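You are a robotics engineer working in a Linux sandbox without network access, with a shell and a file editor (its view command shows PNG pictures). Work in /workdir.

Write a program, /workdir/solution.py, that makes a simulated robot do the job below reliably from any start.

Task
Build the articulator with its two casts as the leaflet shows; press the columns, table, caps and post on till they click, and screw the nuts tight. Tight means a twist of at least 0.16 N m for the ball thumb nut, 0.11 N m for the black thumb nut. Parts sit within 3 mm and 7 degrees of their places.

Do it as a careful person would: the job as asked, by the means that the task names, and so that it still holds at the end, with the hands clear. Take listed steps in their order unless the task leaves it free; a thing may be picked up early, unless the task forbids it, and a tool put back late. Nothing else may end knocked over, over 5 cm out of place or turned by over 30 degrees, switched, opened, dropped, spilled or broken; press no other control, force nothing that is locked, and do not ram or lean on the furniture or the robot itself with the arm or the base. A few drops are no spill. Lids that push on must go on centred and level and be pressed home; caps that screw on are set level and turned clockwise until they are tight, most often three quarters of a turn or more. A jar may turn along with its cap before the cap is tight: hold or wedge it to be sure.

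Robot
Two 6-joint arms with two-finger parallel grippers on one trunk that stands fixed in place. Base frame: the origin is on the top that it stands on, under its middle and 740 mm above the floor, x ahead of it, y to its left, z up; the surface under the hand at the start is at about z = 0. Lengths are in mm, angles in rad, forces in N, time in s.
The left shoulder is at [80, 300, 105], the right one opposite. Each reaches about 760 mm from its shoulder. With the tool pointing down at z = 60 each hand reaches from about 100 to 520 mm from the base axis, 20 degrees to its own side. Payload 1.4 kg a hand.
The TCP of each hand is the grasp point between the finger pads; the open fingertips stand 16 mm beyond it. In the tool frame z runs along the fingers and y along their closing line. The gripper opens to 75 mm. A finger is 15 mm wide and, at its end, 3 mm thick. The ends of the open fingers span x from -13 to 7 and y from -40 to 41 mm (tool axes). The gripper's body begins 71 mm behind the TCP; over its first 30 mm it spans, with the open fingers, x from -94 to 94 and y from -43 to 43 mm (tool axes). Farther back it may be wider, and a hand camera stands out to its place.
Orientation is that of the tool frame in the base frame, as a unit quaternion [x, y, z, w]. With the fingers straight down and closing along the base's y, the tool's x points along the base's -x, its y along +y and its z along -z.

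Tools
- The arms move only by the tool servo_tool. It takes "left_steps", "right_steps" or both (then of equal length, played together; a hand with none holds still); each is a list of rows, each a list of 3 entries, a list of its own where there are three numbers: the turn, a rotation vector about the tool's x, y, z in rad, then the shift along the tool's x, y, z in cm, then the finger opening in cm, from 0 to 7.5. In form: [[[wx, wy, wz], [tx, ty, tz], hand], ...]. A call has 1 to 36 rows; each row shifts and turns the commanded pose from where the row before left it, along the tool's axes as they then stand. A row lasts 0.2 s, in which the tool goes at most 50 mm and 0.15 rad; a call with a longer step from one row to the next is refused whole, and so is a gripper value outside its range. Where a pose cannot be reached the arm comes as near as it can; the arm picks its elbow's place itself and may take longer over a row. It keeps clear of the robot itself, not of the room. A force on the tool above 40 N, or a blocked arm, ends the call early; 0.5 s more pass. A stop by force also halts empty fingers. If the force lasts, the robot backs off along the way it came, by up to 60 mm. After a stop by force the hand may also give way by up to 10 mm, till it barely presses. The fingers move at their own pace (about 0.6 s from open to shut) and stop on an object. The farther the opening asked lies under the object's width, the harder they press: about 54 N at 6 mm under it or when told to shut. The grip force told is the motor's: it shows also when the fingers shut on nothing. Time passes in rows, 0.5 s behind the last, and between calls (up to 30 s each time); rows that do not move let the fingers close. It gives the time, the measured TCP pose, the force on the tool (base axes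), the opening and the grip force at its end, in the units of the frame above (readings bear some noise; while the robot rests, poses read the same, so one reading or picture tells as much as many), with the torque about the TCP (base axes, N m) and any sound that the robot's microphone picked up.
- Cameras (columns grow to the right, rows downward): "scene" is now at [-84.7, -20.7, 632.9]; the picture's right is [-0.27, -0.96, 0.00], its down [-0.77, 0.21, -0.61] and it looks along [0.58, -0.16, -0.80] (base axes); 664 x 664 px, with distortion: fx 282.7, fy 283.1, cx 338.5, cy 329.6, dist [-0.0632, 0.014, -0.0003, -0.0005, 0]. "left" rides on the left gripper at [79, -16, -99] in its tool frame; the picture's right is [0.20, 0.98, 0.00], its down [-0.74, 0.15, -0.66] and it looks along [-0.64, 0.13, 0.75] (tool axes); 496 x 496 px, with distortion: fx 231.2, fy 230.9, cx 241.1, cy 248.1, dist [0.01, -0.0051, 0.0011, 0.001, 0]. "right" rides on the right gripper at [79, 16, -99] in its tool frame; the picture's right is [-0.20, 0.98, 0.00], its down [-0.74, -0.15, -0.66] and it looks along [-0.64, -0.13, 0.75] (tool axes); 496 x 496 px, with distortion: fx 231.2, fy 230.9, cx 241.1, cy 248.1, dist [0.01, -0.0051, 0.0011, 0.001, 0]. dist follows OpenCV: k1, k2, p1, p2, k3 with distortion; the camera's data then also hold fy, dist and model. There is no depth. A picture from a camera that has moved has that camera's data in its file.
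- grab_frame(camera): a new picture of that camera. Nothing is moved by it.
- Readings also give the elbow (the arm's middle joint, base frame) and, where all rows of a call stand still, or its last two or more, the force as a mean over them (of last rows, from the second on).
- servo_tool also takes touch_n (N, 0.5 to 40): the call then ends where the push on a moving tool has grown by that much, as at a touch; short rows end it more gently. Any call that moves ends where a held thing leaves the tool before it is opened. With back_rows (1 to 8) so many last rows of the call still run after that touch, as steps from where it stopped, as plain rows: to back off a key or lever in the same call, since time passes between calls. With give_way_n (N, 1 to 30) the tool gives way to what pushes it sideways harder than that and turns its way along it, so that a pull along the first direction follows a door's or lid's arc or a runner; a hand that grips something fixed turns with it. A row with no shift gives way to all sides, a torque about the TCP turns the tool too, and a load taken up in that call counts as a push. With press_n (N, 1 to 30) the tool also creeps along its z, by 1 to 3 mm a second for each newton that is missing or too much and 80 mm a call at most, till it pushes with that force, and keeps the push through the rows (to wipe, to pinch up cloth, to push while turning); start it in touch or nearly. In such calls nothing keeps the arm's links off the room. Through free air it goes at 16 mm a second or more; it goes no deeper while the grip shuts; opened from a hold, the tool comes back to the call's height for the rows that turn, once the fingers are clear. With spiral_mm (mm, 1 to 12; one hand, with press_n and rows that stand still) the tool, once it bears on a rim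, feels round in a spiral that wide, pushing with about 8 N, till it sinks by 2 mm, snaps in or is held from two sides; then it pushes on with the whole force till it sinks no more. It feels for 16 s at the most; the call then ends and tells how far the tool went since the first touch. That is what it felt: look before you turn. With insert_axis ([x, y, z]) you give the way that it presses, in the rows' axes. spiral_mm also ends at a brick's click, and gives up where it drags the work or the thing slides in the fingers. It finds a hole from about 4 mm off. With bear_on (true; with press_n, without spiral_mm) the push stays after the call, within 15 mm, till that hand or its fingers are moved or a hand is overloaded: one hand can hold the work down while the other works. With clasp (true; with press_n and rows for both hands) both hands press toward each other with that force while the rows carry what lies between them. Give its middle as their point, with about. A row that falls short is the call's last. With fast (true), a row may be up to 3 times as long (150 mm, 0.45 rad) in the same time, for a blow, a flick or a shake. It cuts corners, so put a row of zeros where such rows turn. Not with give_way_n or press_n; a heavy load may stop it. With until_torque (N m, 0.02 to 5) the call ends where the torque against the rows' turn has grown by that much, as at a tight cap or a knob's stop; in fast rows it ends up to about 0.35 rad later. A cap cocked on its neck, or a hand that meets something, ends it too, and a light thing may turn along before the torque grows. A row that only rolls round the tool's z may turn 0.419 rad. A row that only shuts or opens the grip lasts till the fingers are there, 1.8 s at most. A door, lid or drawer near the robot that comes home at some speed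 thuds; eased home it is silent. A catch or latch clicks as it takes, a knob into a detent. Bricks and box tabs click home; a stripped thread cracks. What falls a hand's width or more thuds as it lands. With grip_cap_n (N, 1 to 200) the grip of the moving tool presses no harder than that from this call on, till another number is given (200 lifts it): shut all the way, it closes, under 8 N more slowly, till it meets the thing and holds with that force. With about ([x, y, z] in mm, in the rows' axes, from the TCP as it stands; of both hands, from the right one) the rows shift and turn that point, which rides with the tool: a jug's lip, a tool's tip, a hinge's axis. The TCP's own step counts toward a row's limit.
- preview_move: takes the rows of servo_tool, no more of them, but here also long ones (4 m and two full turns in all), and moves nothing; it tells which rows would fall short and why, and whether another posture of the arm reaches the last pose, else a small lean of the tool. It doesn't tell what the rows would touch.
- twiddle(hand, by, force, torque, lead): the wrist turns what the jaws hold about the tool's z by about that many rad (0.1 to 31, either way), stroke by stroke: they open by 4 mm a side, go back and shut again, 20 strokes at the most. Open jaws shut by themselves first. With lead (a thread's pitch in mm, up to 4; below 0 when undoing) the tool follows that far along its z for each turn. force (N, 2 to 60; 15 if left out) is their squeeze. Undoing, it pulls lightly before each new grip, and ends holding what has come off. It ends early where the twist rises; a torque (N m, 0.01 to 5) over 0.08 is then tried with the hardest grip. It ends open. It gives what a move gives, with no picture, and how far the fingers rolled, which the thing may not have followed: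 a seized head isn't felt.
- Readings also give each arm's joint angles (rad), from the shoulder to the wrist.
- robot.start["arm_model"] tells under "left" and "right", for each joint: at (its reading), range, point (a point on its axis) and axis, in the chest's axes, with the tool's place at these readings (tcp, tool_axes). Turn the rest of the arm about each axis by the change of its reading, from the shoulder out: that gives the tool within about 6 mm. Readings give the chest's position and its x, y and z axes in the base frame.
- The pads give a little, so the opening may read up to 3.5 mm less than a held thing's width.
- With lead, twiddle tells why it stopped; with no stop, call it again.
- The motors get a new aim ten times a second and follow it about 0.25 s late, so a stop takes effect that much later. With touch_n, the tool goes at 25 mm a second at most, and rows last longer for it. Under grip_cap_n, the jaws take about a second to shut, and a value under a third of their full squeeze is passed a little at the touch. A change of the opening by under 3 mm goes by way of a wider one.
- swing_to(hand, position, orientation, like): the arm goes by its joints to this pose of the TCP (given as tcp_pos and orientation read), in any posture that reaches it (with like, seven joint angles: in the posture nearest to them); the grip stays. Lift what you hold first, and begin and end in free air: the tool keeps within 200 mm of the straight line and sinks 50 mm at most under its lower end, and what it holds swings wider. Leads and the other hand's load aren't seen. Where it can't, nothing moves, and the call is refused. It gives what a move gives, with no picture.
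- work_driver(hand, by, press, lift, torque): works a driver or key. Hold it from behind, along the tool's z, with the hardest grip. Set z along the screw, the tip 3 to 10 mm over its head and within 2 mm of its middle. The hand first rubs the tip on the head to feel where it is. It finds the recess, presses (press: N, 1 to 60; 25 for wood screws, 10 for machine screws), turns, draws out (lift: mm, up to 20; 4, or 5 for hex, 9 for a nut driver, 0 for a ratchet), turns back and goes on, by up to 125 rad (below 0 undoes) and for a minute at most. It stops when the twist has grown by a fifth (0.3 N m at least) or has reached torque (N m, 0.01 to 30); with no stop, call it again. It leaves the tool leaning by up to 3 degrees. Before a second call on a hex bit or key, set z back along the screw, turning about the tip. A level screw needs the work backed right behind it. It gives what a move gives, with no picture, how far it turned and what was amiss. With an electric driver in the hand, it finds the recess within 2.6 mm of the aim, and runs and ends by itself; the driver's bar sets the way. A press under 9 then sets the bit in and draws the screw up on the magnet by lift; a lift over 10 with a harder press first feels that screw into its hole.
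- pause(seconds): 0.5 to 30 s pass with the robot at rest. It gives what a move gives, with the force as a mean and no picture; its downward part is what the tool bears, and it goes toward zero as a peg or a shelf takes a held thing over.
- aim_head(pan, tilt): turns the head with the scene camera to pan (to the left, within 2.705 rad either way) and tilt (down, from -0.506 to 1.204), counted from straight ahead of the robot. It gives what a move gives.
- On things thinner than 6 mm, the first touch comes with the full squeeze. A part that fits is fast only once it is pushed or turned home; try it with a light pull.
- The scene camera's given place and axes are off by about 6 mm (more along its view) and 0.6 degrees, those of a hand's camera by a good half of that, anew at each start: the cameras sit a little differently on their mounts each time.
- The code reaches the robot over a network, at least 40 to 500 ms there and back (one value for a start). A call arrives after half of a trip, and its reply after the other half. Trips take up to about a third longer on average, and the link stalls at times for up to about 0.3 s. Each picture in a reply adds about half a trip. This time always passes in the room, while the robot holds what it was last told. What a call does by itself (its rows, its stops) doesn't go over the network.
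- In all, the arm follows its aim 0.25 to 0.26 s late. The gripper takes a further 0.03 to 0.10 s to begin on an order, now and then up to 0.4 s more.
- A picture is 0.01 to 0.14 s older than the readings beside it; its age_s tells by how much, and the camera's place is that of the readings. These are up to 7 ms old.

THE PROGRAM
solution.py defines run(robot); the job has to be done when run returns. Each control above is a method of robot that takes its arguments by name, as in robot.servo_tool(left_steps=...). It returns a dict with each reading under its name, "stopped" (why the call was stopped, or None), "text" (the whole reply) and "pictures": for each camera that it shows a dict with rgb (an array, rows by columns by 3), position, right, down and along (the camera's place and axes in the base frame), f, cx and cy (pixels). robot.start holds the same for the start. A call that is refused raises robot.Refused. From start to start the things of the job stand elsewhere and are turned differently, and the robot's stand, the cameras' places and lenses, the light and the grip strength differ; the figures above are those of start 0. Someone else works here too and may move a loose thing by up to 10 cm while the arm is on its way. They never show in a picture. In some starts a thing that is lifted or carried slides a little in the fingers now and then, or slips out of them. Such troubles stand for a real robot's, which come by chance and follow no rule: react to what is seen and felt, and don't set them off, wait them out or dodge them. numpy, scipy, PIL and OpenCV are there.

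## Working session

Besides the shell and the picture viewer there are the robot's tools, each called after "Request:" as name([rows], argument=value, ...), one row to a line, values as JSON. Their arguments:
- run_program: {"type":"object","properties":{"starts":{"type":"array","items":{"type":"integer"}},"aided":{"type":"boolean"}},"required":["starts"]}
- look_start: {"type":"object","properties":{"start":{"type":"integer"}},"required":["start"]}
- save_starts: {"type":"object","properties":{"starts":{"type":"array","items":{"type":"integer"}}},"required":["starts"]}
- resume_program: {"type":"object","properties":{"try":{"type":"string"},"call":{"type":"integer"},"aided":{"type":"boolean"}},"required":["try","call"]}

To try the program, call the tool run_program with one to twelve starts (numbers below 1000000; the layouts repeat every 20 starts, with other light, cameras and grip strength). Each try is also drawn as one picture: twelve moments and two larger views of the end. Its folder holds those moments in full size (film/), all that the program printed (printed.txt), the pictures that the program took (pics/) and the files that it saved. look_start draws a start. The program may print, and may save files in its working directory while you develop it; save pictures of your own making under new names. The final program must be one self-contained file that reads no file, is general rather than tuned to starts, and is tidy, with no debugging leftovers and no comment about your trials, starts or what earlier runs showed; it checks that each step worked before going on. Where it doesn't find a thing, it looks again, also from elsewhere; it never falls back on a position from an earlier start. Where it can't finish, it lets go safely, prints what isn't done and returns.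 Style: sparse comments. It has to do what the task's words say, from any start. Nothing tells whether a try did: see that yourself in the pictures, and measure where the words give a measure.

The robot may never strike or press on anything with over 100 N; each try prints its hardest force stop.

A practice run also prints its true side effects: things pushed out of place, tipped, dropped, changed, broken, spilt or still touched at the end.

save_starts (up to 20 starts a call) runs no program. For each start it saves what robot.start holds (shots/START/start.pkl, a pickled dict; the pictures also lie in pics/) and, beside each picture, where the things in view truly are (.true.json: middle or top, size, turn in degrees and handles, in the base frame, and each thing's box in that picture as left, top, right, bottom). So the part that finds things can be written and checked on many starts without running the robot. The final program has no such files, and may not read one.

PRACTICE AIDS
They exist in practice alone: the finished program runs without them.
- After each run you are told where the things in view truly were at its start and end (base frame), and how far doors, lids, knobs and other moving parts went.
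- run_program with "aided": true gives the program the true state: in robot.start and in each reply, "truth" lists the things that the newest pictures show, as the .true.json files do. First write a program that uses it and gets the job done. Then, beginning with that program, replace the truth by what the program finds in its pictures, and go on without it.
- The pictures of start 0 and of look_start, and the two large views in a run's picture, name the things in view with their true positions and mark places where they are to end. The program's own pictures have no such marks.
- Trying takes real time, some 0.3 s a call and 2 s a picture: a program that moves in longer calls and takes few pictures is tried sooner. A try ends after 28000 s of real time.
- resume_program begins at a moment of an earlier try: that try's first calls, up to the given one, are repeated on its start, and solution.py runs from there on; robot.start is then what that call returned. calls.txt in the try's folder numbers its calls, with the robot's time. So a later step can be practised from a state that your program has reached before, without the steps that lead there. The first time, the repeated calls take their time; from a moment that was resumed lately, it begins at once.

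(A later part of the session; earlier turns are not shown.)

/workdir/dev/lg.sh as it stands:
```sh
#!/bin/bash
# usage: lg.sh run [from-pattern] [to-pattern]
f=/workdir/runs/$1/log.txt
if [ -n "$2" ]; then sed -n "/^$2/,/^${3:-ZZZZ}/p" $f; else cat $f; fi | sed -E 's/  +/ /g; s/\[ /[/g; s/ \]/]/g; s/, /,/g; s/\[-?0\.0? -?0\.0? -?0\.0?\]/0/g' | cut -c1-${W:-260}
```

```bash
cd /workdir; cat src/d_parts.py src/e_world.py
```

```text
# ---------------------------------------------------------------- the kit and the hands

PLATE = mirrored([(27.4, 22), (17.95, 31.9), (-7.95, 27.9), (-23.35, 14.95), (-27.35, 0)])
ARCH = mirrored([(21.8, 24.5), (-7.5, 13.7), (-12, 10.4), (-14.8, 6.2), (-16, 2)])
SIDES = (1, -1)


def ridge(shape, half_width, z0, z1, colour, rims):
    """Adds a band that follows the dental arch."""
    way = unit(np.diff(ARCH, axis=0))
    normal = np.c_[way[:, 1], -way[:, 0]]
    mitre = (normal[1:] + normal[:-1]) / (1 + (normal[1:] * normal[:-1]).sum(1))[:, None]
    out = np.r_[normal[:1], mitre, normal[-1:]] * half_width
    line = {(side, z): np.c_[ARCH + side * out, np.full(len(ARCH), z)] for side in SIDES for z in (z0, z1)}
    for i in range(len(way)):
        shape.hull(np.concatenate([points[i:i + 2] for points in line.values()]), colour)
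    for (side, z), points in line.items() if rims else ():
        shape.edges(points[:-1], points[1:], side * np.c_[normal, np.zeros(len(way))], UP * np.sign(z - (z0 + z1) / 2), True)
    return shape


def base_shape():
    shape = Shape().prism(rounded(-21.3, 21.3, -74.8, 74.8, 8.6), 0, 17.4, 'white')
    shape.prism(mirrored([(-21.3, 45.7), (-79.7, 35.9), (-135.1, 20)]), 0, 17.4, 'white')
    for side, colour in zip(SIDES, ('red', 'blue')):
        shape.rod(14.5, 17, 17.5, colour, 0, 55 * side, rims=()).hole(14.5, [17.5], 0, 55 * side)
        shape.peg(4, 17.4, 31, 0, 55 * side)
    return shape.peg(3.6, 17.4, 25, -42).peg(2.6, 17.4, 25, -76).peg(3, 17.4, 26, -118)


def column_shape(colour):
    return Shape().rod(9.35, 0, 66.7, colour).peg(3, 66.7, 86)


def bar_shape():
    shape = Shape().prism(rounded(-10.9, 10.9, -67.9, 67.9, 6), 0, 10, 'steel')
    for y in (-55, -28, 28, 55):
        shape.hole(3.6, [10], 0, y)
    return shape


def ball_nut_shape():
    ball = [(5 * np.cos(a), 27.5 + 5 * np.sin(a)) for a in np.linspace(-1, 1.45, 9)]
    shape = Shape().rod(11.65, 0, 12.7, 'brass').lathe([(5.4, 12.7), (2.9, 16)], 'steel', rims=(0,))
    return shape.rod(2.8, 16, 23.3, 'steel', rims=()).lathe(ball, 'steel', rims=())


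def green_shape():
    shape = Shape().prism(PLATE, 0, 8.7, 'green').hole(4.2, [0, 8.7], 18).hole(3.2, [0, 8.7], -16)
    return shape.peg(3.1, 8.7, 15.8, 8, 16, 'green').peg(3.1, 8.7, 15.8, 8, -16, 'green')


def lower_shape():
    shape = Shape().prism(PLATE, 0, 14.4, 'white').prism(PLATE, 14.4, 27.2, 'sand', rims=(1,))
    return ridge(shape.hole(3.5, [0], 8, 16).hole(3.5, [0], 8, -16), 4.5, 27.2, 40, 'sand', False)


def upper_shape():
    shape = Shape().prism(PLATE, 12.7, 25.1, 'sky').prism(PLATE, 25.1, 39.6, 'white', rims=(1,))
    shape.peg(3.1, 39.6, 47, 8, 16, 'white').peg(3.1, 39.6, 47, 8, -16, 'white')
    return ridge(shape, 4.5, 0, 12.7, 'sky', False)


def orange_shape():
    shape = Shape().prism(PLATE, 0, 8.7, 'orange').hole(3.5, [0, 8.7], 8, 16).hole(3.5, [0, 8.7], 8, -16)
    return shape.peg(3, 8.7, 16.7, 19).peg(2.5, 8.7, 27, -5.6, nose=1)


def frame_shape():
    shape = Shape().prism(mirrored([(13, 67.9), (-13, 67.9)]), 0, 10, 'steel')
    shape.prism(mirrored([(-13, 22), (-129.9, 11.9)]), 0, 10, 'steel')
    shape.rows = [rows[(abs(rows[:, 0] + 13) > .01) | (abs(rows[:, 1]) > 21.99)] for rows in shape.rows]
    for side in SIDES:
        shape.prism(rounded(-12.5, 12.5, 55 * side - 12.5, 55 * side + 12.5, 1.5), 10, 16.5, 'black')
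        shape.peg(3, 16.5, 24.5, 0, 55 * side).hole(3.1, [0, 10], 0, 28 * side)
    return shape.peg(3, 10, 18).hole(4, [0, 10], -41).hole(4, [0, 10], -66).hole(4.6, [0, 10], -118)


def pin_shape(tip, shaft, length, head, colour):
    profile = [(6.15, length), (6.85, length + .7), (6.85, length + head - .7), (6.15, length + head)]
    return Shape().lathe(profile, colour, rims=(3,)).lathe([(tip[0], 0), (shaft, tip[1]), (shaft, length)], 'steel', rims=())


def knob_shape(radius, height, colour, chamfer=.05):
    return Shape().lathe([(radius, 0), (radius, height - chamfer), (radius - chamfer, height)], colour, rims=(0, 2)).hole(3.3, [0])


# A grip is its middle (x, y), the heights that the pads may cover, the closing direction (None: any) and the width.
Grip = namedtuple('Grip', 'x y low high way width')
# A part sits at seat on another, meets it depth mm earlier, and looks the same in so many turns (0: round).
Part = namedtuple('Part', 'shape on seat depth joint turns grips')


def round_part(shape, on, seat, depth, joint, low, high, width):
    return Part(shape.done(), on, seat, depth, joint, 0, [Grip(0, 0, low, high, None, width)])


def plate_part(shape, on, seat, depth, low, high):
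    return Part(shape.done(), on, seat, depth, 'rest', 1, [
        Grip(2, 3.7, low, high, .84, 61.2), Grip(2, -3.7, low, high, -.84, 61.2),
        Grip(0, 0, low, high, 0, 55), Grip(16.5, 0, low, high, np.pi / 2, 63.8)])


PARTS = {
    'red column': round_part(column_shape('red'), 'base', (0, 55, 18.3), 13, 'click', 40, 66, 18.8),
    'blue column': round_part(column_shape('blue'), 'base', (0, -55, 18.3), 13, 'click', 40, 66, 18.8),
    'cross bar': Part(bar_shape().done(), 'base', (0, 0, 85.8), 18.3, 'rest', 2, [Grip(0, 0, 1.8, 10, 0, 22)]),
    'left ball nut': round_part(ball_nut_shape(), 'red column', (0, 0, 77.7), 8.3, 'screw', 4, 12.5, 23.3),
    'right ball nut': round_part(ball_nut_shape(), 'blue column', (0, 0, 77.7), 8.3, 'screw', 4, 12.5, 23.3),
    'green plate': plate_part(green_shape(), 'base', (-60, 0, 18), 7.5, 1.8, 8.7),
    'incisal table': round_part(knob_shape(15.9, 11.8, 'black', 1), 'base', (-118, 0, 18), 8.5, 'click', 3.5, 11, 32),
    'lower cast': plate_part(lower_shape(), 'green plate', (0, 0, 8.8), 7.2, 17, 27),
    'wax bite': Part(ridge(Shape(), 7.85, 0, 11, 'pink', True).done(), 'lower cast', (-1.5, 0, 36), 4, 'rest', 1,
                     [Grip(8, 19.4 * side, 2, 11, 1.924 * side, 15.8) for side in SIDES]),
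    'upper cast': plate_part(upper_shape(), 'lower cast', (0, 0, 43), 4, 22, 39),
    'orange plate': plate_part(orange_shape(), 'upper cast', (0, 0, 39.7), 7.4, 1.8, 8.7),
    'upper frame': Part(frame_shape().done(), 'base', (0, 0, 118), 18, 'rest', 1, [Grip(-36, 0, 2, 10, np.pi / 2, 41)]),
    'black nut': round_part(knob_shape(14.6, 13.7, 'black', .75), 'orange plate', (-5.8, 0, 18.7), 8.3, 'screw', 4, 13, 29.3),
    'post': round_part(knob_shape(7.47, 32.9, 'white'), 'upper frame', (0, 0, 10), 8, 'click', 14, 32, 15),
    'left teal cap': round_part(knob_shape(11.05, 11.9, 'teal', .65), 'upper frame', (0, 55, 16.5), 8, 'click', 3.5, 11, 22.3),
    'right teal cap': round_part(knob_shape(11.05, 11.9, 'teal', .65), 'upper frame', (0, -55, 16.5), 8, 'click', 3.5, 11, 22.3),
    'incisal pin': round_part(pin_shape((1.5, 6), 3.8, 104, 18, 'steel').peg(2.9, 122, 130), 'upper frame', (-118, 0, -88.4), 98.4, 'pin', 105, 122, 13.8),
    'left lock pin': round_part(pin_shape((1.2, 3), 2.4, 41, 16, 'yellow'), 'upper frame', (0, 28, -31), 41, 'pin', 44, 57, 13.8),
    'right lock pin': round_part(pin_shape((1.2, 3), 2.4, 41, 16, 'yellow'), 'upper frame', (0, -28, -31), 41, 'pin', 44, 57, 13.8),
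    'red cap': round_part(knob_shape(8.87, 11.9, 'red'), 'incisal pin', (0, 0, 122), 8, 'click', 3.5, 11, 17.8),
}
BOARD = Shape(5).prism(rounded(-149.6, 149.6, -349.6, 349.6, 12), -8, 0, 'board').done()
SHAPES = {'board': BOARD, 'base': base_shape().done(), 'rack': Shape().prism(rounded(-12, 12, -55, 55, 3.3), 0, 34, 'wood').done(),
          **{name: part.shape for name, part in PARTS.items()}}
TURNS = {'board': 2, 'base': 1, 'rack': 2, **{name: part.turns for name, part in PARTS.items()}}
PINS = [name for name, part in PARTS.items() if part.joint == 'pin']
PLAIN = ['incisal table', 'black nut', 'post', 'left teal cap', 'right teal cap', 'red cap']
RACK_HOLES = (-40, 0, 40)
THREAD = 6.6
TIGHT = {'left ball nut': .16, 'right ball nut': .16, 'black nut': .11}
COVERS = {'left ball nut': 'cross bar', 'lower cast': 'green plate', 'wax bite': 'lower cast', 'upper cast': 'wax bite',
          'orange plate': 'upper cast', 'upper frame': 'orange plate', 'black nut': 'upper frame', 'red cap': 'incisal pin'}


@lru_cache(None)
def rests(name):
    """The poses in which a thing can lie on level ground, upright first."""
    ups, found = SHAPES[name].footings, [] if name in PINS else [UP]
    if TURNS[name] == 0:
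        ups = np.c_[np.hypot(ups[:, 0], ups[:, 1]), 0 * ups[:, 0], ups[:, 2]]
    for up in ups[np.argsort(-ups[:, 2])]:
        if all(up @ other < .99 for other in found) and (up[2] > -.9 or name != 'cross bar'):
            found.append(up)
    return [SHAPES[name].lying(toward(up, UP)) for up in found]


FINGER = ((16.3, -4.7, 2.6), (2.9, -17, 4.9), (-11.6, -27, 7.4), (-49.4, -54, 23.3), (-60, -64, 26))


@lru_cache(None)
def hand_shape(hand, gap):
    """The gripper with its camera in the tool frame; the edges are the fingers' outlines."""
    shape, eye = Shape(), np.array([79., -16. if hand == 'left' else 16., -99.])
    for side in SIDES:
        slices = [box(back, 6.2, side * gap / 2, side * (gap / 2 + thick), z, z) for z, back, thick in FINGER]
        for near, far, pad in zip(slices, slices[1:], (0, 1.5, 2.5, 4)):
            shape.hull(np.r_[near, far], pad=pad)
        outline = np.array([(-26, 0, -10.1), (-17, 0, 2.9), (-4.7, 0, 16.3), (5, 0, 16.3), (6, 2.6, 16.3),
                            (6.35, 7.4, -11.65), (6.2, 23.3, -49.4)]) * (1, side, 1) + (0, side * gap / 2, 0)
        i = np.array([0, 1, 3, 4, 5])
        shape.edges(outline[i], outline[i + 1], unit(eye), unit(eye), True)
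    shape.hull(box(-88, 7, -gap / 2 - 26, gap / 2 + 26, -72, -59), pad=4).hull(box(-94, 8, -43, 43, -101, -59), pad=4)
    shape.hull(box(-80, -6, -37, 37, -215, -101), pad=8)
    shape.hull(np.r_[box(-17, 17, -18, 18, -22, 14) + eye, box(-6, -6, -12, 12, -150, -110)], pad=8)
    return shape.done()


# ---------------------------------------------------------------- the filter

def spread(shift, lift, tip, twist):
    """Standard deviations of a pose step: sideways, up, tipping and about the upright."""
    return np.array([shift, shift, lift, tip, tip, twist], float)


class Node:
    """A pose in the frame of a parent, with six error states from index on."""

    def __init__(self, name, index, shape=None):
        self.name, self.shape, self.states = name, shape, slice(index, index + 6)
        self.parent, self.local, self.known = None, np.eye(4), False


class World:
    """Where the things, hands and cameras truly are, with one covariance over all of it."""
    PLAY = np.array([.002, .002, .0025, .003, .003, .003])

    def __init__(self, start, shapes):
        names = list(shapes) + ['scene'] + [hand + end for hand in HANDS for end in (' camera', ' foot')]
        self.nodes = {name: Node(name, 6 * i, shapes.get(name)) for i, name in enumerate(names)}
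        self.errors = {hand: slice(6 * len(names) + 18 * i, 6 * len(names) + 18 * i + 18) for i, hand in enumerate(HANDS)}
        self.size = 6 * len(names) + 36
        self.cover = np.zeros((self.size, self.size))
        self.chains = {hand: Chain(start['arm_model'][hand], np.array(start['chest position'])) for hand in HANDS}
        self.joint_errors = {hand: np.zeros((3, 6)) for hand in HANDS}
        self.q, self.read, self.gap, self.mounts, self.located = {}, {}, {}, {}, {}
        self.tried = {hand: [] for hand in HANDS}
        self.sense(start)
        for hand in HANDS:
            self.joint_errors[hand][1, 3] = .005
            self.loosen(hand + ' foot', (8, 4, 3, .008, .014, 0), self.chains[hand].point[1])
            sigma = np.r_[.012, .018, .02, .038, .03, .04, 0, .0007, .0015, .006, .005, 0, self.PLAY]
            self.cover[self.errors[hand], self.errors[hand]] = np.diag(sigma ** 2)
            self.mounts[hand] = inv(self.read[hand]) @ Picture(start['pictures'][hand]).told
            self.put(hand + ' camera', hand, self.mounts[hand], (3.2, 2.2, 3.4, .005, .005, .005))

    def sense(self, reply):
        for hand in HANDS:
            self.q.setdefault(hand, np.array(reply[hand + '_joint angles'])[Chain.JOINTS])
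            T = pose(reply[hand + '_tcp_pos'], Rotation.from_quat(reply[hand + '_orientation']).as_matrix())
            self.follow(hand, T, np.array(reply[hand + '_joint angles'])[Chain.JOINTS])
            self.gap[hand] = reply[hand + '_finger_gap']

    def follow(self, hand, T, q):
        """Takes in a read pose. What the joints err beyond offset and sag fades as they travel."""
        exact = self.chains[hand].solve(T, q)
        q = exact if exact is not None and abs(exact - q).max() < .1 else q
        travel = abs(q - self.q[hand])
        keep = np.exp(-travel / .4 - travel.max() / .6 - .05 * (travel.max() > .002))
        play = np.arange(self.errors[hand].stop - 6, self.errors[hand].stop)
        self.joint_errors[hand] = self.joint_errors[hand] * [np.ones(6), np.ones(6), keep]
        self.cover[play] *= keep[:, None]
        self.cover[:, play] *= keep
        self.cover[play, play] += self.PLAY ** 2 * (1 - keep ** 2)
        self.read[hand], self.q[hand], self.located = T, q, {}

    def joints(self, hand, T, near=None):
        """The joint readings at which the hand truly has the pose T; None out of reach."""
        q = self.chains[hand].solve(inv(self.nodes[hand + ' foot'].local) @ T, near)
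        return None if q is None else q - self.slack(hand, q - self.joint_errors[hand][0])

    def room(self, hand, q):
        """How far the joints are from their ends, both as read and in truth."""
        return -1. if q is None else self.chains[hand].room(np.array([q, q + self.joint_errors[hand][0]]))

    def tool(self, hand, q):
        """The true pose of the hand at the joint readings q, and its joints' places."""
        foot = self.nodes[hand + ' foot'].local
        T, _, joints = self.chains[hand].forward(q + self.slack(hand, q))
        return foot @ T, carry(foot, joints)

    def slack(self, hand, q):
        """How far the joints truly stand from the readings q."""
        offset, sag, play = self.joint_errors[hand]
        return offset + sag * self.chains[hand].weight(q) + play * np.exp(-abs(q - self.q[hand]).max() / .4)

    def at(self, name):
        return self.locate(name)[0]

    def locate(self, name):
        """The pose in the base frame and its Jacobian over the states."""
        if name not in self.located:
            self.located[name] = self.work_out(name)
        return self.located[name]

    def work_out(self, name):
        J = np.zeros((6, self.size))
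        if name is None:
            return np.eye(4), J
        if name in HANDS:
            q, chain = self.q[name], self.chains[name]
            T, Jq, _ = chain.forward(q + self.slack(name, q))
            foot, J = self.locate(name + ' foot')
            J = lever(foot[:3, :3] @ T[:3, 3]) @ J
            J[:, self.errors[name]] = turned(foot) @ np.c_[Jq, Jq * chain.weight(q), Jq]
            return foot @ T, J
        node = self.nodes[name]
        parent, J = self.locate(node.parent)
        T = parent @ node.local
        J = lever(T[:3, 3] - parent[:3, 3]) @ J
        J[:, node.states] = turned(parent)
        return T, J

    def relative(self, name, parent):
        (T, J), (P, Jp) = self.locate(name), self.locate(parent)
        return inv(P) @ T, turned(P).T @ (J - lever(T[:3, 3] - P[:3, 3]) @ Jp)

    def doubt(self, name, parent):
        J = self.relative(name, parent)[1]
        return np.sqrt(np.maximum(((J @ self.cover) * J).sum(1), 0))

    def put(self, name, parent, local, sigma):
        node = self.nodes[name]
        node.parent, node.local, node.known, self.located = parent, local, True, {}
        self.cover[node.states] = self.cover[:, node.states] = 0
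        self.loosen(name, sigma)

    def forget(self, name):
        """Marks a thing as missing; it keeps its last place as a hint."""
        self.attach(name, 'board')
        self.nodes[name].known = False

    def sink(self, name, depth):
        self.nodes[name].local, self.located = raised(self.nodes[name].local, -depth), {}

    def flip(self, name):
        node = self.nodes[name]
        A = lever(node.local[:3, :3] @ node.shape.reversal[:3, 3])
        node.local, self.located = node.local @ node.shape.reversal, {}
        self.cover[node.states] = A @ self.cover[node.states]
        self.cover[:, node.states] = self.cover[:, node.states] @ A.T

    def swap(self, one, other):
        a, b, order = self.nodes[one], self.nodes[other], np.arange(self.size)
        (a.parent, a.local, a.known), (b.parent, b.local, b.known) = (b.parent, b.local, b.known), (a.parent, a.local, a.known)
        order[np.r_[a.states, b.states]] = np.r_[b.states, a.states]
        self.cover, self.located = self.cover[np.ix_(order, order)], {}

    def loosen(self, name, sigma, about=(0, 0, 0), axes=np.eye(3)):
        node = self.nodes[name]
        A = lever(-node.local[:3, :3] @ np.asarray(about, float)) @ turned(axes)
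        self.cover[node.states, node.states] += A @ np.diag(np.square(sigma)) @ A.T

    def loosen_alone(self, name, sigma):
        """Loosens a thing without what lies on it."""
        children = [n for n, node in self.nodes.items() if node.parent == name]
        for child in children:
            self.attach(child, None)
        self.loosen(name, sigma)
        for child in children:
            self.attach(child, name)

    def attach(self, name, parent):
        node = self.nodes[name]
        node.local, J = self.relative(name, parent)
        node.parent, self.located = parent, {}
        self.cover[node.states] = J @ self.cover
        self.cover[:, node.states] = self.cover @ J.T

    def expect(self, name, parent, local, sigma, about=(0, 0, 0)):
        """Takes in that name lies about there in the parent's frame."""
        now, J = self.relative(name, parent)
        A = lever(now[:3, :3] @ about)
        J = A @ J
        gain = self.cover @ J.T @ np.linalg.inv(J @ self.cover @ J.T + np.diag(np.square(sigma)))
        self.apply(gain @ A @ between(now, local))
        self.cover = self.cover - gain @ J @ self.cover

    def apply(self, step):
        self.located = {}
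        for node in self.nodes.values():
            node.local = nudge(node.local, step[node.states])
        for hand in HANDS:
            self.joint_errors[hand] = self.joint_errors[hand] + step[self.errors[hand]].reshape(3, 6)

    def save(self):
        return [(n.parent, n.local, n.known) for n in self.nodes.values()], dict(self.joint_errors), self.cover.copy()

    def restore(self, saved):
        for node, state in zip(self.nodes.values(), saved[0]):
            node.parent, node.local, node.known = state
        self.joint_errors, self.cover, self.located = dict(saved[1]), saved[2].copy(), {}

    def things(self):
        return [name for name, node in self.nodes.items() if node.shape and self.known(name)]

    def known(self, name):
        return name not in self.nodes or (self.nodes[name].known and self.known(self.nodes[name].parent))

    def root(self, name):
        """The loose thing that name is a part of, or lies on."""
        parent = self.nodes[name].parent if name in self.nodes else None
        return self.root(parent) if parent in SHAPES and parent != 'board' else name

    def family(self, name):
        return [name] + [kin for n, node in self.nodes.items() if node.parent == name and node.known and node.shape for kin in self.family(n)]

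    def shape(self, name):
        return hand_shape(name, round(self.gap[name])) if name in HANDS else self.nodes[name].shape

    def rods(self, hand, q=None):
        """The arm's links, each as two ends and a radius."""
        p = self.tool(hand, self.q[hand] if q is None else q)[1]
        return [(p[0] - 60 * UP, p[1], 50), (p[1], p[2], 45), (p[2], p[3], 45), (p[3], p[4], 42), (p[3], p[5], 42)]

    def limbs(self, hand):
        shape, ball = Shape(8), unit(np.r_[box(-1, 1, -1, 1, -1, 1), np.eye(3), -np.eye(3)])
        for a, b, radius in self.rods(hand):
            shape.hull(np.r_[a + (radius + 12) * ball, b + (radius + 12) * ball])
        return shape.done()
```

```bash
cd /workdir; cat dev/lp.sh; cat dev/m7.py | head -80; dev/lp.sh 020_start67 "ADD right lock" ZZZ | head -150
```

```text
#!/bin/bash
# compact log: only moves and results
W=400 /workdir/dev/lg.sh "$@" | sed -E "s/LOOK (\w+) [0-9.]+s all ([0-9.]+) \{.*('[a-z ]*pin': [^]]*\]).*/LOOK \2 \3/; s/ M \[[^]]*\]//; s/[lr]=[0-9]+rows //; s/stopped in row ([0-9]+).*: (.{0,22}).*/STOP \1 \2/" | cut -c1-${W:-150}
TRIES, LIMIT = 8, 2200
class Enough(BaseException): pass
_run, _add2 = run, Job.add
def add(self, name):
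    if self.arms.robot.t > LIMIT: raise Enough
    return _add2(self, name)
Job.add = add
def run(robot):
    robot = Spy(robot)
    try: _run(robot)
    except Enough: builtins.print('time limit')
    except Exception as e:
        log(traceback.format_exc()); builtins.print(repr(e))
    builtins.print('t', round(robot.t), 'calls', robot.n, 'cpu', round(time.process_time()))
ADD right lock pin
SNAP 445
 plan 0.8s right c0.68 grip0 pitch 24 slant 27 yaw 27
446 t965 [89.1 -178.3 35.] [0.38 -0.14 0.77] g28 -> [408.7,-207.3,112.6] F [2.5,0.8,2.7] gap 27.4 0.1
447 LOOK 0.89 'right lock pin': [0.73,127.32,0.84,0.59]
448 t967 [17.1 -1.1 30.7] 0 g28 -> [407.6,-209.3,76.4] F [0.2,1.2,2.6] gap 27.4 0.0
449 LOOK right 0.1s all 0.89 {'base': [0.58,288.64,0.58,0.1]}
450 t969 [1.3 -1. 4.7] 0 g28 -> [407.7,-209.4,72.1] F [-0.7,0.1,3.2] gap 27.4 0.0
451 t970 0 0 g0 grip_cap_n=200 -> [408.0,-209.3,71.6] F [1.4,0.8,3.2] gap 12.6 51.9
452 t972 [-19.8 -0.3 -36.5] 0 g0 -> [409.1,-208.5,112.2] F [0.6,0.1,-2.4] gap 12.6 52.2
453 t974 [-56.3 92.7 -95.9] [-0.41 0.04 -0.76] g0 -> [347.6,-141.7,220.8] F [-2.9,-1.0,-3.9] gap 12.6 51.5
454 LOOK 0.84 'right lock pin': [0.93,126.04,0.46,0.52]
455 t977 [-13.3 46.4 5.3] [-0.01 -0. -0.] g0 -> [305.9,-112.5,223.7] F [2.2,2.1,3.3] gap 12.6 52.1
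456 LOOK 0.84 'right lock pin': [0.88,125.68,0.48,0.51]
457 t979 [8. -1.1 13.2] [0.01 0.01 0.] g0 -> [306.7,-113.4,208.6] F [4.9,2.5,4.0] gap 12.6 52.0
458 LOOK 0.82 'right lock pin': [0.85,125.73,0.48,0.51]
 off [-0.34 -0.08 -0.03] [-0.21 0.43 -0.] in hand [18.27 0.36 58.44]
459 t982 [8.4 0.3 17.4] 0 g0 touch_n=14 -> [306.4,-111.6,199.7] F [-3.7,-2.4,-4.9] gap 12.6 52.4 STOP 7 the force on the tool 
460 LOOK 0.84 'right lock pin': [0.85,136.13,0.47,0.58]
 seen [-0. 0.16 39.94] [-2.43 0.21 0.02]
461 t985 [-2.2 -0.3 -7.8] [-0.01 -0.05 0.] g0 -> [306.6,-115.1,206.7] F [3.0,2.0,3.5] gap 12.6 51.7
462 LOOK 0.85 'right lock pin': [0.89,131.89,0.49,0.53]
 off [0.03 -0.94 -1.52] [-0.49 -0.27 0.] in hand [20.82 0.07 57.22]
463 t988 [8.8 -0.1 15.8] [-0.01 -0.01 0.] g0 touch_n=14 -> [306.0,-115.5,200.4] F [-4.0,-0.5,-1.3] gap 12.6 51.8 STOP 7 the force on the tool 
464 LOOK 0.85 'right lock pin': [0.81,132.26,0.49,0.53]
 seen [-1. 0.67 40.32] [0.85 -0.24 -0.]
465 t991 [-1.6 -1.5 -7.3] 0 g0 -> [306.5,-118.4,206.2] F [1.5,0.9,3.2] gap 12.6 52.4
466 LOOK 0.85 'right lock pin': [0.74,132.38,0.48,0.53]
 off [-1.55 -0.19 -2.08] [0.32 0.25 -0.] in hand [21.06 0.08 57.01]
467 t994 [8.3 -0.2 15.9] [0. 0. -0.01] g0 touch_n=14 -> [306.0,-115.7,200.1] F [-3.4,-3.3,-3.4] gap 12.6 52.1 STOP 7 the force on the tool 
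468 LOOK 0.86 'right lock pin': [0.8,126.05,0.45,0.5]
 seen [0.02 -0.33 39.96] [0.93 -0.6 -0.01]
469 t997 [-6.3 0.9 -5.2] 0 g0 -> [306.7,-113.2,205.7] F [2.4,0.7,1.5] gap 12.6 52.3
470 LOOK 0.84 'right lock pin': [0.74,132.28,0.56,0.53]
 off [-0.61 0.67 -2.34] [-0.07 -0.09 0.] in hand [21. 0.04 57.1]
471 t1000 [9.3 -0.4 15.1] [0. 0. 0.01] g0 touch_n=14 -> [309.5,-108.4,196.0] F [-0.7,0.6,15.4] gap 12.6 52.2
472 LOOK 0.84 'right lock pin': [0.45,123.39,0.44,0.48]
the right lock pin has turned in the fingers
473 t1003 [-18.7 -0.5 -19.2] [0. -0.05 -0.01] g0 -> [310.7,-108.1,214.6] F [1.5,0.8,0.0] gap 12.6 51.6
ADD right lock pin
SNAP 473
474 t1004 [18.5 -43.5 -18.4] [-0.09 0.04 -0.23] g0 -> [347.2,-143.2,219.0] F [-4.5,-0.5,-3.0] gap 12.6 52.1
475 LOOK 0.87 'right lock pin': [0.91,152.22,0.66,0.55]
476 t1007 [-23. 39.7 9.6] [-0.04 0.01 0.01] g0 -> [306.9,-116.5,223.7] F [1.2,-0.2,2.9] gap 12.6 52.5
477 LOOK 0.84 'right lock pin': [0.79,155.14,0.66,0.55]
478 t1010 [11.7 -1. 12.1] [-0. -0.27 -0.] g0 -> [309.0,-118.8,205.6] F [2.0,-0.1,1.8] gap 12.6 52.6
479 LOOK 0.85 'right lock pin': [0.81,133.92,0.6,0.5]
 off [-0.94 -1.65 -0.97] [-0.63 0.74 -0.] in hand [33.24 -0.09 47.74]
480 t1013 [12.6 0.3 13.4] [0. -0.01 -0.01] g0 touch_n=14 -> [307.7,-112.1,195.8] F [0.7,-1.5,13.0] gap 12.6 51.9
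481 LOOK 0.83 'right lock pin': [0.82,111.35,0.53,0.42]
 seen [0.16 6.36 39.35] [0.91 -0.57 -0.01]
482 t1016 [-10.6 0.6 -12.9] [-0. -0.03 0.] g0 -> [308.9,-119.1,203.6] F [1.9,0.9,2.6] gap 12.6 51.8
483 LOOK 0.84 'right lock pin': [0.9,141.12,0.58,0.47]
 off [-0.2 -2.16 -1.58] [-4.48 0.61 0.] in hand [35.28 -0.16 43.86]
484 t1019 [1.5 0.7 -2.7] [0.01 -0.08 -0.01] g0 -> [307.4,-122.3,204.5] F [3.3,0.7,2.2] gap 12.6 51.8
485 LOOK 0.85 'right lock pin': [0.92,130.55,0.56,0.47]
 off [-1.08 -1.17 -0.62] [-0.69 0.15 0.] in hand [35.66 -0.18 43.59]
486 t1022 [14.9 -0.4 11.7] [0. -0.01 0.] g0 touch_n=14 -> [306.9,-116.5,194.1] F [0.6,-2.7,11.1] gap 12.6 51.8
487 LOOK 0.80 'right lock pin': [0.75,108.04,0.58,0.39]
 seen [-0.15 6.16 39.39] [2.22 -0.55 -0.02]
488 t1025 [-11.9 0.2 -12.5] [-0. -0.01 0.] g0 -> [307.3,-122.8,204.3] F [4.4,-0.5,2.2] gap 12.6 51.9
489 LOOK 0.82 'right lock pin': [0.69,143.5,0.58,0.51]
 off [-1.57 1.34 0.13] [-0.58 0.17 0.] in hand [36.78 -0.37 41.01]
490 t1028 [16.4 -0.7 10.4] [0.01 -0.02 0.] g0 touch_n=14 -> [307.3,-118.6,192.8] F [0.3,-2.7,10.3] gap 12.6 52.1
491 LOOK 0.80 'right lock pin': [0.71,96.91,0.64,0.37]
 seen [0.14 4.94 38.83] [2.79 -0.66 -0.03]
492 t1031 [-17.6 0.7 -6.6] 0 g0 -> [309.5,-118.3,202.6] F [4.2,0.2,2.6] gap 12.6 52.0
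493 LOOK 0.81 'right lock pin': [0.7,141.52,0.67,0.51]
 off [2.62 -1.36 -1.59] [-2.02 -0.74 0.02] in hand [38.61 -0.54 38.98]
494 t1034 [15.2 1.6 9.9] [-0. -0.04 0.01] g0 touch_n=14 -> [306.4,-115.6,192.4] F [1.8,-2.4,9.5] gap 12.6 52.6
495 LOOK 0.79 'right lock pin': [0.7,95.11,0.62,0.37]
 seen [-0.39 5.54 37.53] [0.96 -0.43 -0.01]
496 t1037 [-13.4 -3. -12.4] [-0. -0.01 0.] g0 -> [308.2,-119.7,204.5] F [0.5,2.9,1.4] gap 12.6 51.7
497 LOOK 0.68 'right lock pin': [0.79,156.54,0.76,0.62]
 off [-3.63 -0.57 2.1] [-4.66 0.68 -0.] in hand [40.02 -0.89 34.66]
498 t1040 [3.9 -1.7 -2.1] [0. -0.08 -0.01] g0 -> [309.4,-124.1,201.6] F [2.7,0.3,2.8] gap 12.6 52.0
499 LOOK 0.80 'right lock pin': [0.87,135.35,0.77,0.54]
 off [-2.84 -0.32 -0.1] [-1.33 0.62 -0.] in hand [40.28 -0.98 34.13]
500 t1043 [18.1 -1.1 7.6] [0. -0.03 -0.] g0 touch_n=14 -> [309.7,-121.2,190.7] F [0.2,-2.8,10.3] gap 12.6 51.8
501 LOOK 0.80 'right lock pin': [0.97,97.45,0.76,0.42]
 seen [2.81 5.89 40.36] [2.2 -0.93 -0.03]
502 t1046 [-14.3 5.9 -8.3] [-0. -0.01 0.] g0 -> [305.1,-125.2,200.8] F [3.7,0.9,3.0] gap 12.6 52.0
503 LOOK 0.83 'right lock pin': [0.87,134.61,0.8,0.53]
 off [0.13 0.81 0.55] [-1.65 -0.82 0.02] in hand [40.01 -1.21 33.06]
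504 t1048 [18.8 -0.2 5.8] [-0. -0.03 0.01] g0 touch_n=14 -> [304.0,-121.7,195.2] F [-0.9,0.9,10.8] gap 12.6 52.1
505 LOOK 0.79 'right lock pin': [0.88,117.86,0.73,0.48]
 seen [-2.59 -2.38 47.05] [-9.97 -1.12 0.14]
506 t1052 [-61.8 1.7 -17.8] [-0.01 -0.07 -0.02] g0 -> [306.0,-125.3,240.1] F [0.4,1.3,-3.3] gap 12.6 52.3
the right lock pin does not go on
ADD right lock pin
SNAP 506
507 t1058 [-147.1 -54.4 361.1] [-0.7 0.91 -0.9] g0 -> [205.3,167.3,60.8] F [-0.8,-2.1,-0.3] gap 12.6 52.1
508 LOOK 0.79 'right lock pin': [0.51,169.77,0.72,0.63]
509 t1060 [23.1 36.7 -7.9] 0 g0 -> [209.8,124.3,58.5] F [1.7,7.3,1.2] gap 12.6 52.5
510 LOOK 0.79 'right lock pin': [0.48,169.57,0.68,0.63]
511 t1062 [2.7 -0.2 10.1] [0.01 -0. -0.] g0 -> [212.5,123.9,52.2] F [0.3,1.1,1.7] gap 12.6 51.8
512 LOOK 0.79 'right lock pin': [0.46,169.46,0.68,0.63]
 off [0.95 -1.68 1.48] [-0.08 0.1 -0.29] in hand [43.15 -1.41 22.42]
513 t1065 [1.8 0.1 11.1] 0 g0 touch_n=10 -> [211.7,123.9,40.9] F [1.1,0.9,2.2] gap 12.6 52.3
514 t1067 [-4.1 0.2 -21.4] 0 g22 -> [212.1,122.9,58.8] F [-1.7,-3.9,-2.4] gap 21.6 0.0
515 LOOK 0.84 'right lock pin': [0.66,220.35,0.87,1.0]
ADD right lock pin
SNAP 515
 plan 0.3s right c3.04 grip0 pitch 56 slant 29 yaw -25
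516 t1074 [-8. 97.3 -10.4] [0.41 -0.02 3.19] g28 -> [201.3,128.0,71.2] F [1.4,3.9,1.5] gap 27.6 0.1
517 LOOK 0.92 'right lock pin': [0.87,187.92,0.82,0.87]
518 t1076 [16. -1.9 31.3] [0.01 -0.01 -0.01] g28 -> [201.5,127.3,37.8] F [-0.1,2.6,2.0] gap 27.6 0.1
519 LOOK right 0.2s all 0.87 {}
520 t1078 [3. 0.4 5.7] 0 g28 -> [201.5,128.1,31.3] F [0.8,2.6,1.7] gap 27.6 0.0
521 t1079 0 0 g0 grip_cap_n=200 -> [201.7,128.3,30.8] F [-0.7,-6.0,-0.1] gap 12.0 51.8
522 t1080 [-7. 0.7 -13.1] 0 g0 -> [200.9,128.9,42.4] F [0.1,-0.9,-2.2] gap 12.0 51.9
523 t1088 [-327.9 -66.4 -255.3] [-0.81 0.96 1.28] g0 -> [347.1,-153.8,223.0] F [-3.8,1.3,-2.5] gap 12.6 51.7
524 LOOK 0.83 'right lock pin': [0.83,99.58,0.31,0.39]
525 t1090 [13.3 -37.9 21.9] [0.01 0. 0.01] g0 -> [308.4,-127.3,222.4] F [3.8,-1.4,1.9] gap 12.6 52.0
526 LOOK 0.92 'right lock pin': [0.92,93.86,0.33,0.37]
527 t1092 [-13.4 0.2 8.9] [-0. 0.03 -0.01] g0 -> [309.7,-126.9,204.5] F [0.0,-0.1,2.7] gap 12.6 52.0
528 LOOK 0.92 'right lock pin': [0.94,98.96,0.33,0.39]
 off [0.48 -1.37 -1.15] [-0.79 0.08 0.] in hand [-41.68 -0.5 39.13]
529 t1095 [-16. -0.6 9.7] [-0. 0.01 -0.] g0 touch_n=14 -> [308.5,-126.1,188.8] F [-0.3,0.5,1.4] gap 12.6 52.0
530 LOOK 0.92 'right lock pin': [0.94,97.55,0.33,0.37]
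 seen [-0.1 0.93 31.74] [0.55 -0.32 -0.]
531 t1098 [-9.9 -0.3 6.] [0. 0.01 0.] g0 touch_n=14 -> [308.4,-124.8,181.3] F [-2.7,0.8,3.8] gap 12.6 52.1
532 LOOK 0.91 'right lock pin': [0.96,96.19,0.32,0.35]
 seen [0.28 1.97 24.96] [1.8 -0.01 -0.01]
533 t1100 [0.4 -0.2 1.8] 0 g0 touch_n=14 -> [308.1,-123.3,182.2] F [-0.4,-1.8,-1.3] gap 12.6 52.0 STOP 2 the force on the tool 
534 LOOK 0.93 'right lock pin': [0.93,112.86,0.3,0.42]
 seen [0.37 1.09 26.] [1.27 0.15 -0.01]
535 t1102 [-6.3 -0.7 4.8] 0 g0 touch_n=14 -> [308.2,-123.2,182.1] F [0.0,-2.9,-1.5] gap 12.6 52.1 STOP 3 the force on the tool 
536 LOOK 0.92 'right lock pin': [0.93,104.16,0.33,0.38]
 seen [0.53 0.81 25.95] [1.13 0.06 -0.01]
537 t1104 [-7. -0. 4.2] 0 g0 touch_n=14 -> [308.2,-123.2,182.6] F [-0.6,-1.7,0.6] gap 12.6 51.6 STOP 3 the force on the tool 
538 LOOK 0.92 'right lock pin': [0.94,104.28,0.31,0.38]
 seen [0.38 0.82 26.61] [1.21 0.22 -0.]
539 t1107 [17.8 0. -11.1] 0 g0 -> [306.4,-124.1,202.7] F [0.3,-1.3,0.9] gap 12.6 52.1
540 LOOK 0.93 'right lock pin': [0.89,111.37,0.33,0.43]
 off [-1.93 0.68 -1.02] [0.56 0.15 -0.] in hand [-41.02 -0.58 37.25]
541 t1110 [-16.3 0.7 8.8] [-0. -0.01 0.] g0 touch_n=14 -> [307.8,-124.3,186.2] F [1.3,-1.3,1.7] gap 12.6 51.9
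542 LOOK 0.93 'right lock pin': [0.94,112.31,0.33,0.42]
 seen [-0.17 0.02 29.91] [0.29 -0.19 -0.]
543 t1112 [-9.2 -0.3 5.8] 0 g0 touch_n=14 -> [306.9,-123.7,181.0] F [-1.4,-3.8,9.4] gap 12.6 52.2
544 LOOK 0.91 'right lock pin': [0.98,110.65,0.27,0.4]
 seen [0.45 1.55 26.22] [2.08 -0.68 -0.02]
545 t1114 [0. -0.3 0.9] 0 g0 touch_n=14 -> [307.0,-122.8,181.2] F [-0.7,-6.9,10.1] gap 12.6 52.3
546 LOOK 0.92 'right lock pin': [0.96,106.52,0.33,0.39]
 seen [0.4 1.13 26.27] [1.4 -0.66 -0.02]
547 t1117 [0.1 -0.2 0.7] 0 g0 touch_n=14 -> [307.0,-123.1,182.3] F [-0.1,-3.2,1.9] gap 12.6 52.0 STOP 4 the force on the tool 
548 LOOK 0.91 'right lock pin': [0.96,108.78,0.33,0.4]
 seen [0.6 1.03 27.] [1.74 -0.61 -0.02]
549 t1119 [-7.7 0. 4.4] 0 g0 touch_n=14 -> [307.0,-123.6,182.8] F [-0.7,-2.9,-0.7] gap 12.6 52.1 STOP 3 the force on the tool 
550 LOOK 0.92 'right lock pin': [0.93,114.93,0.29,0.43]
```

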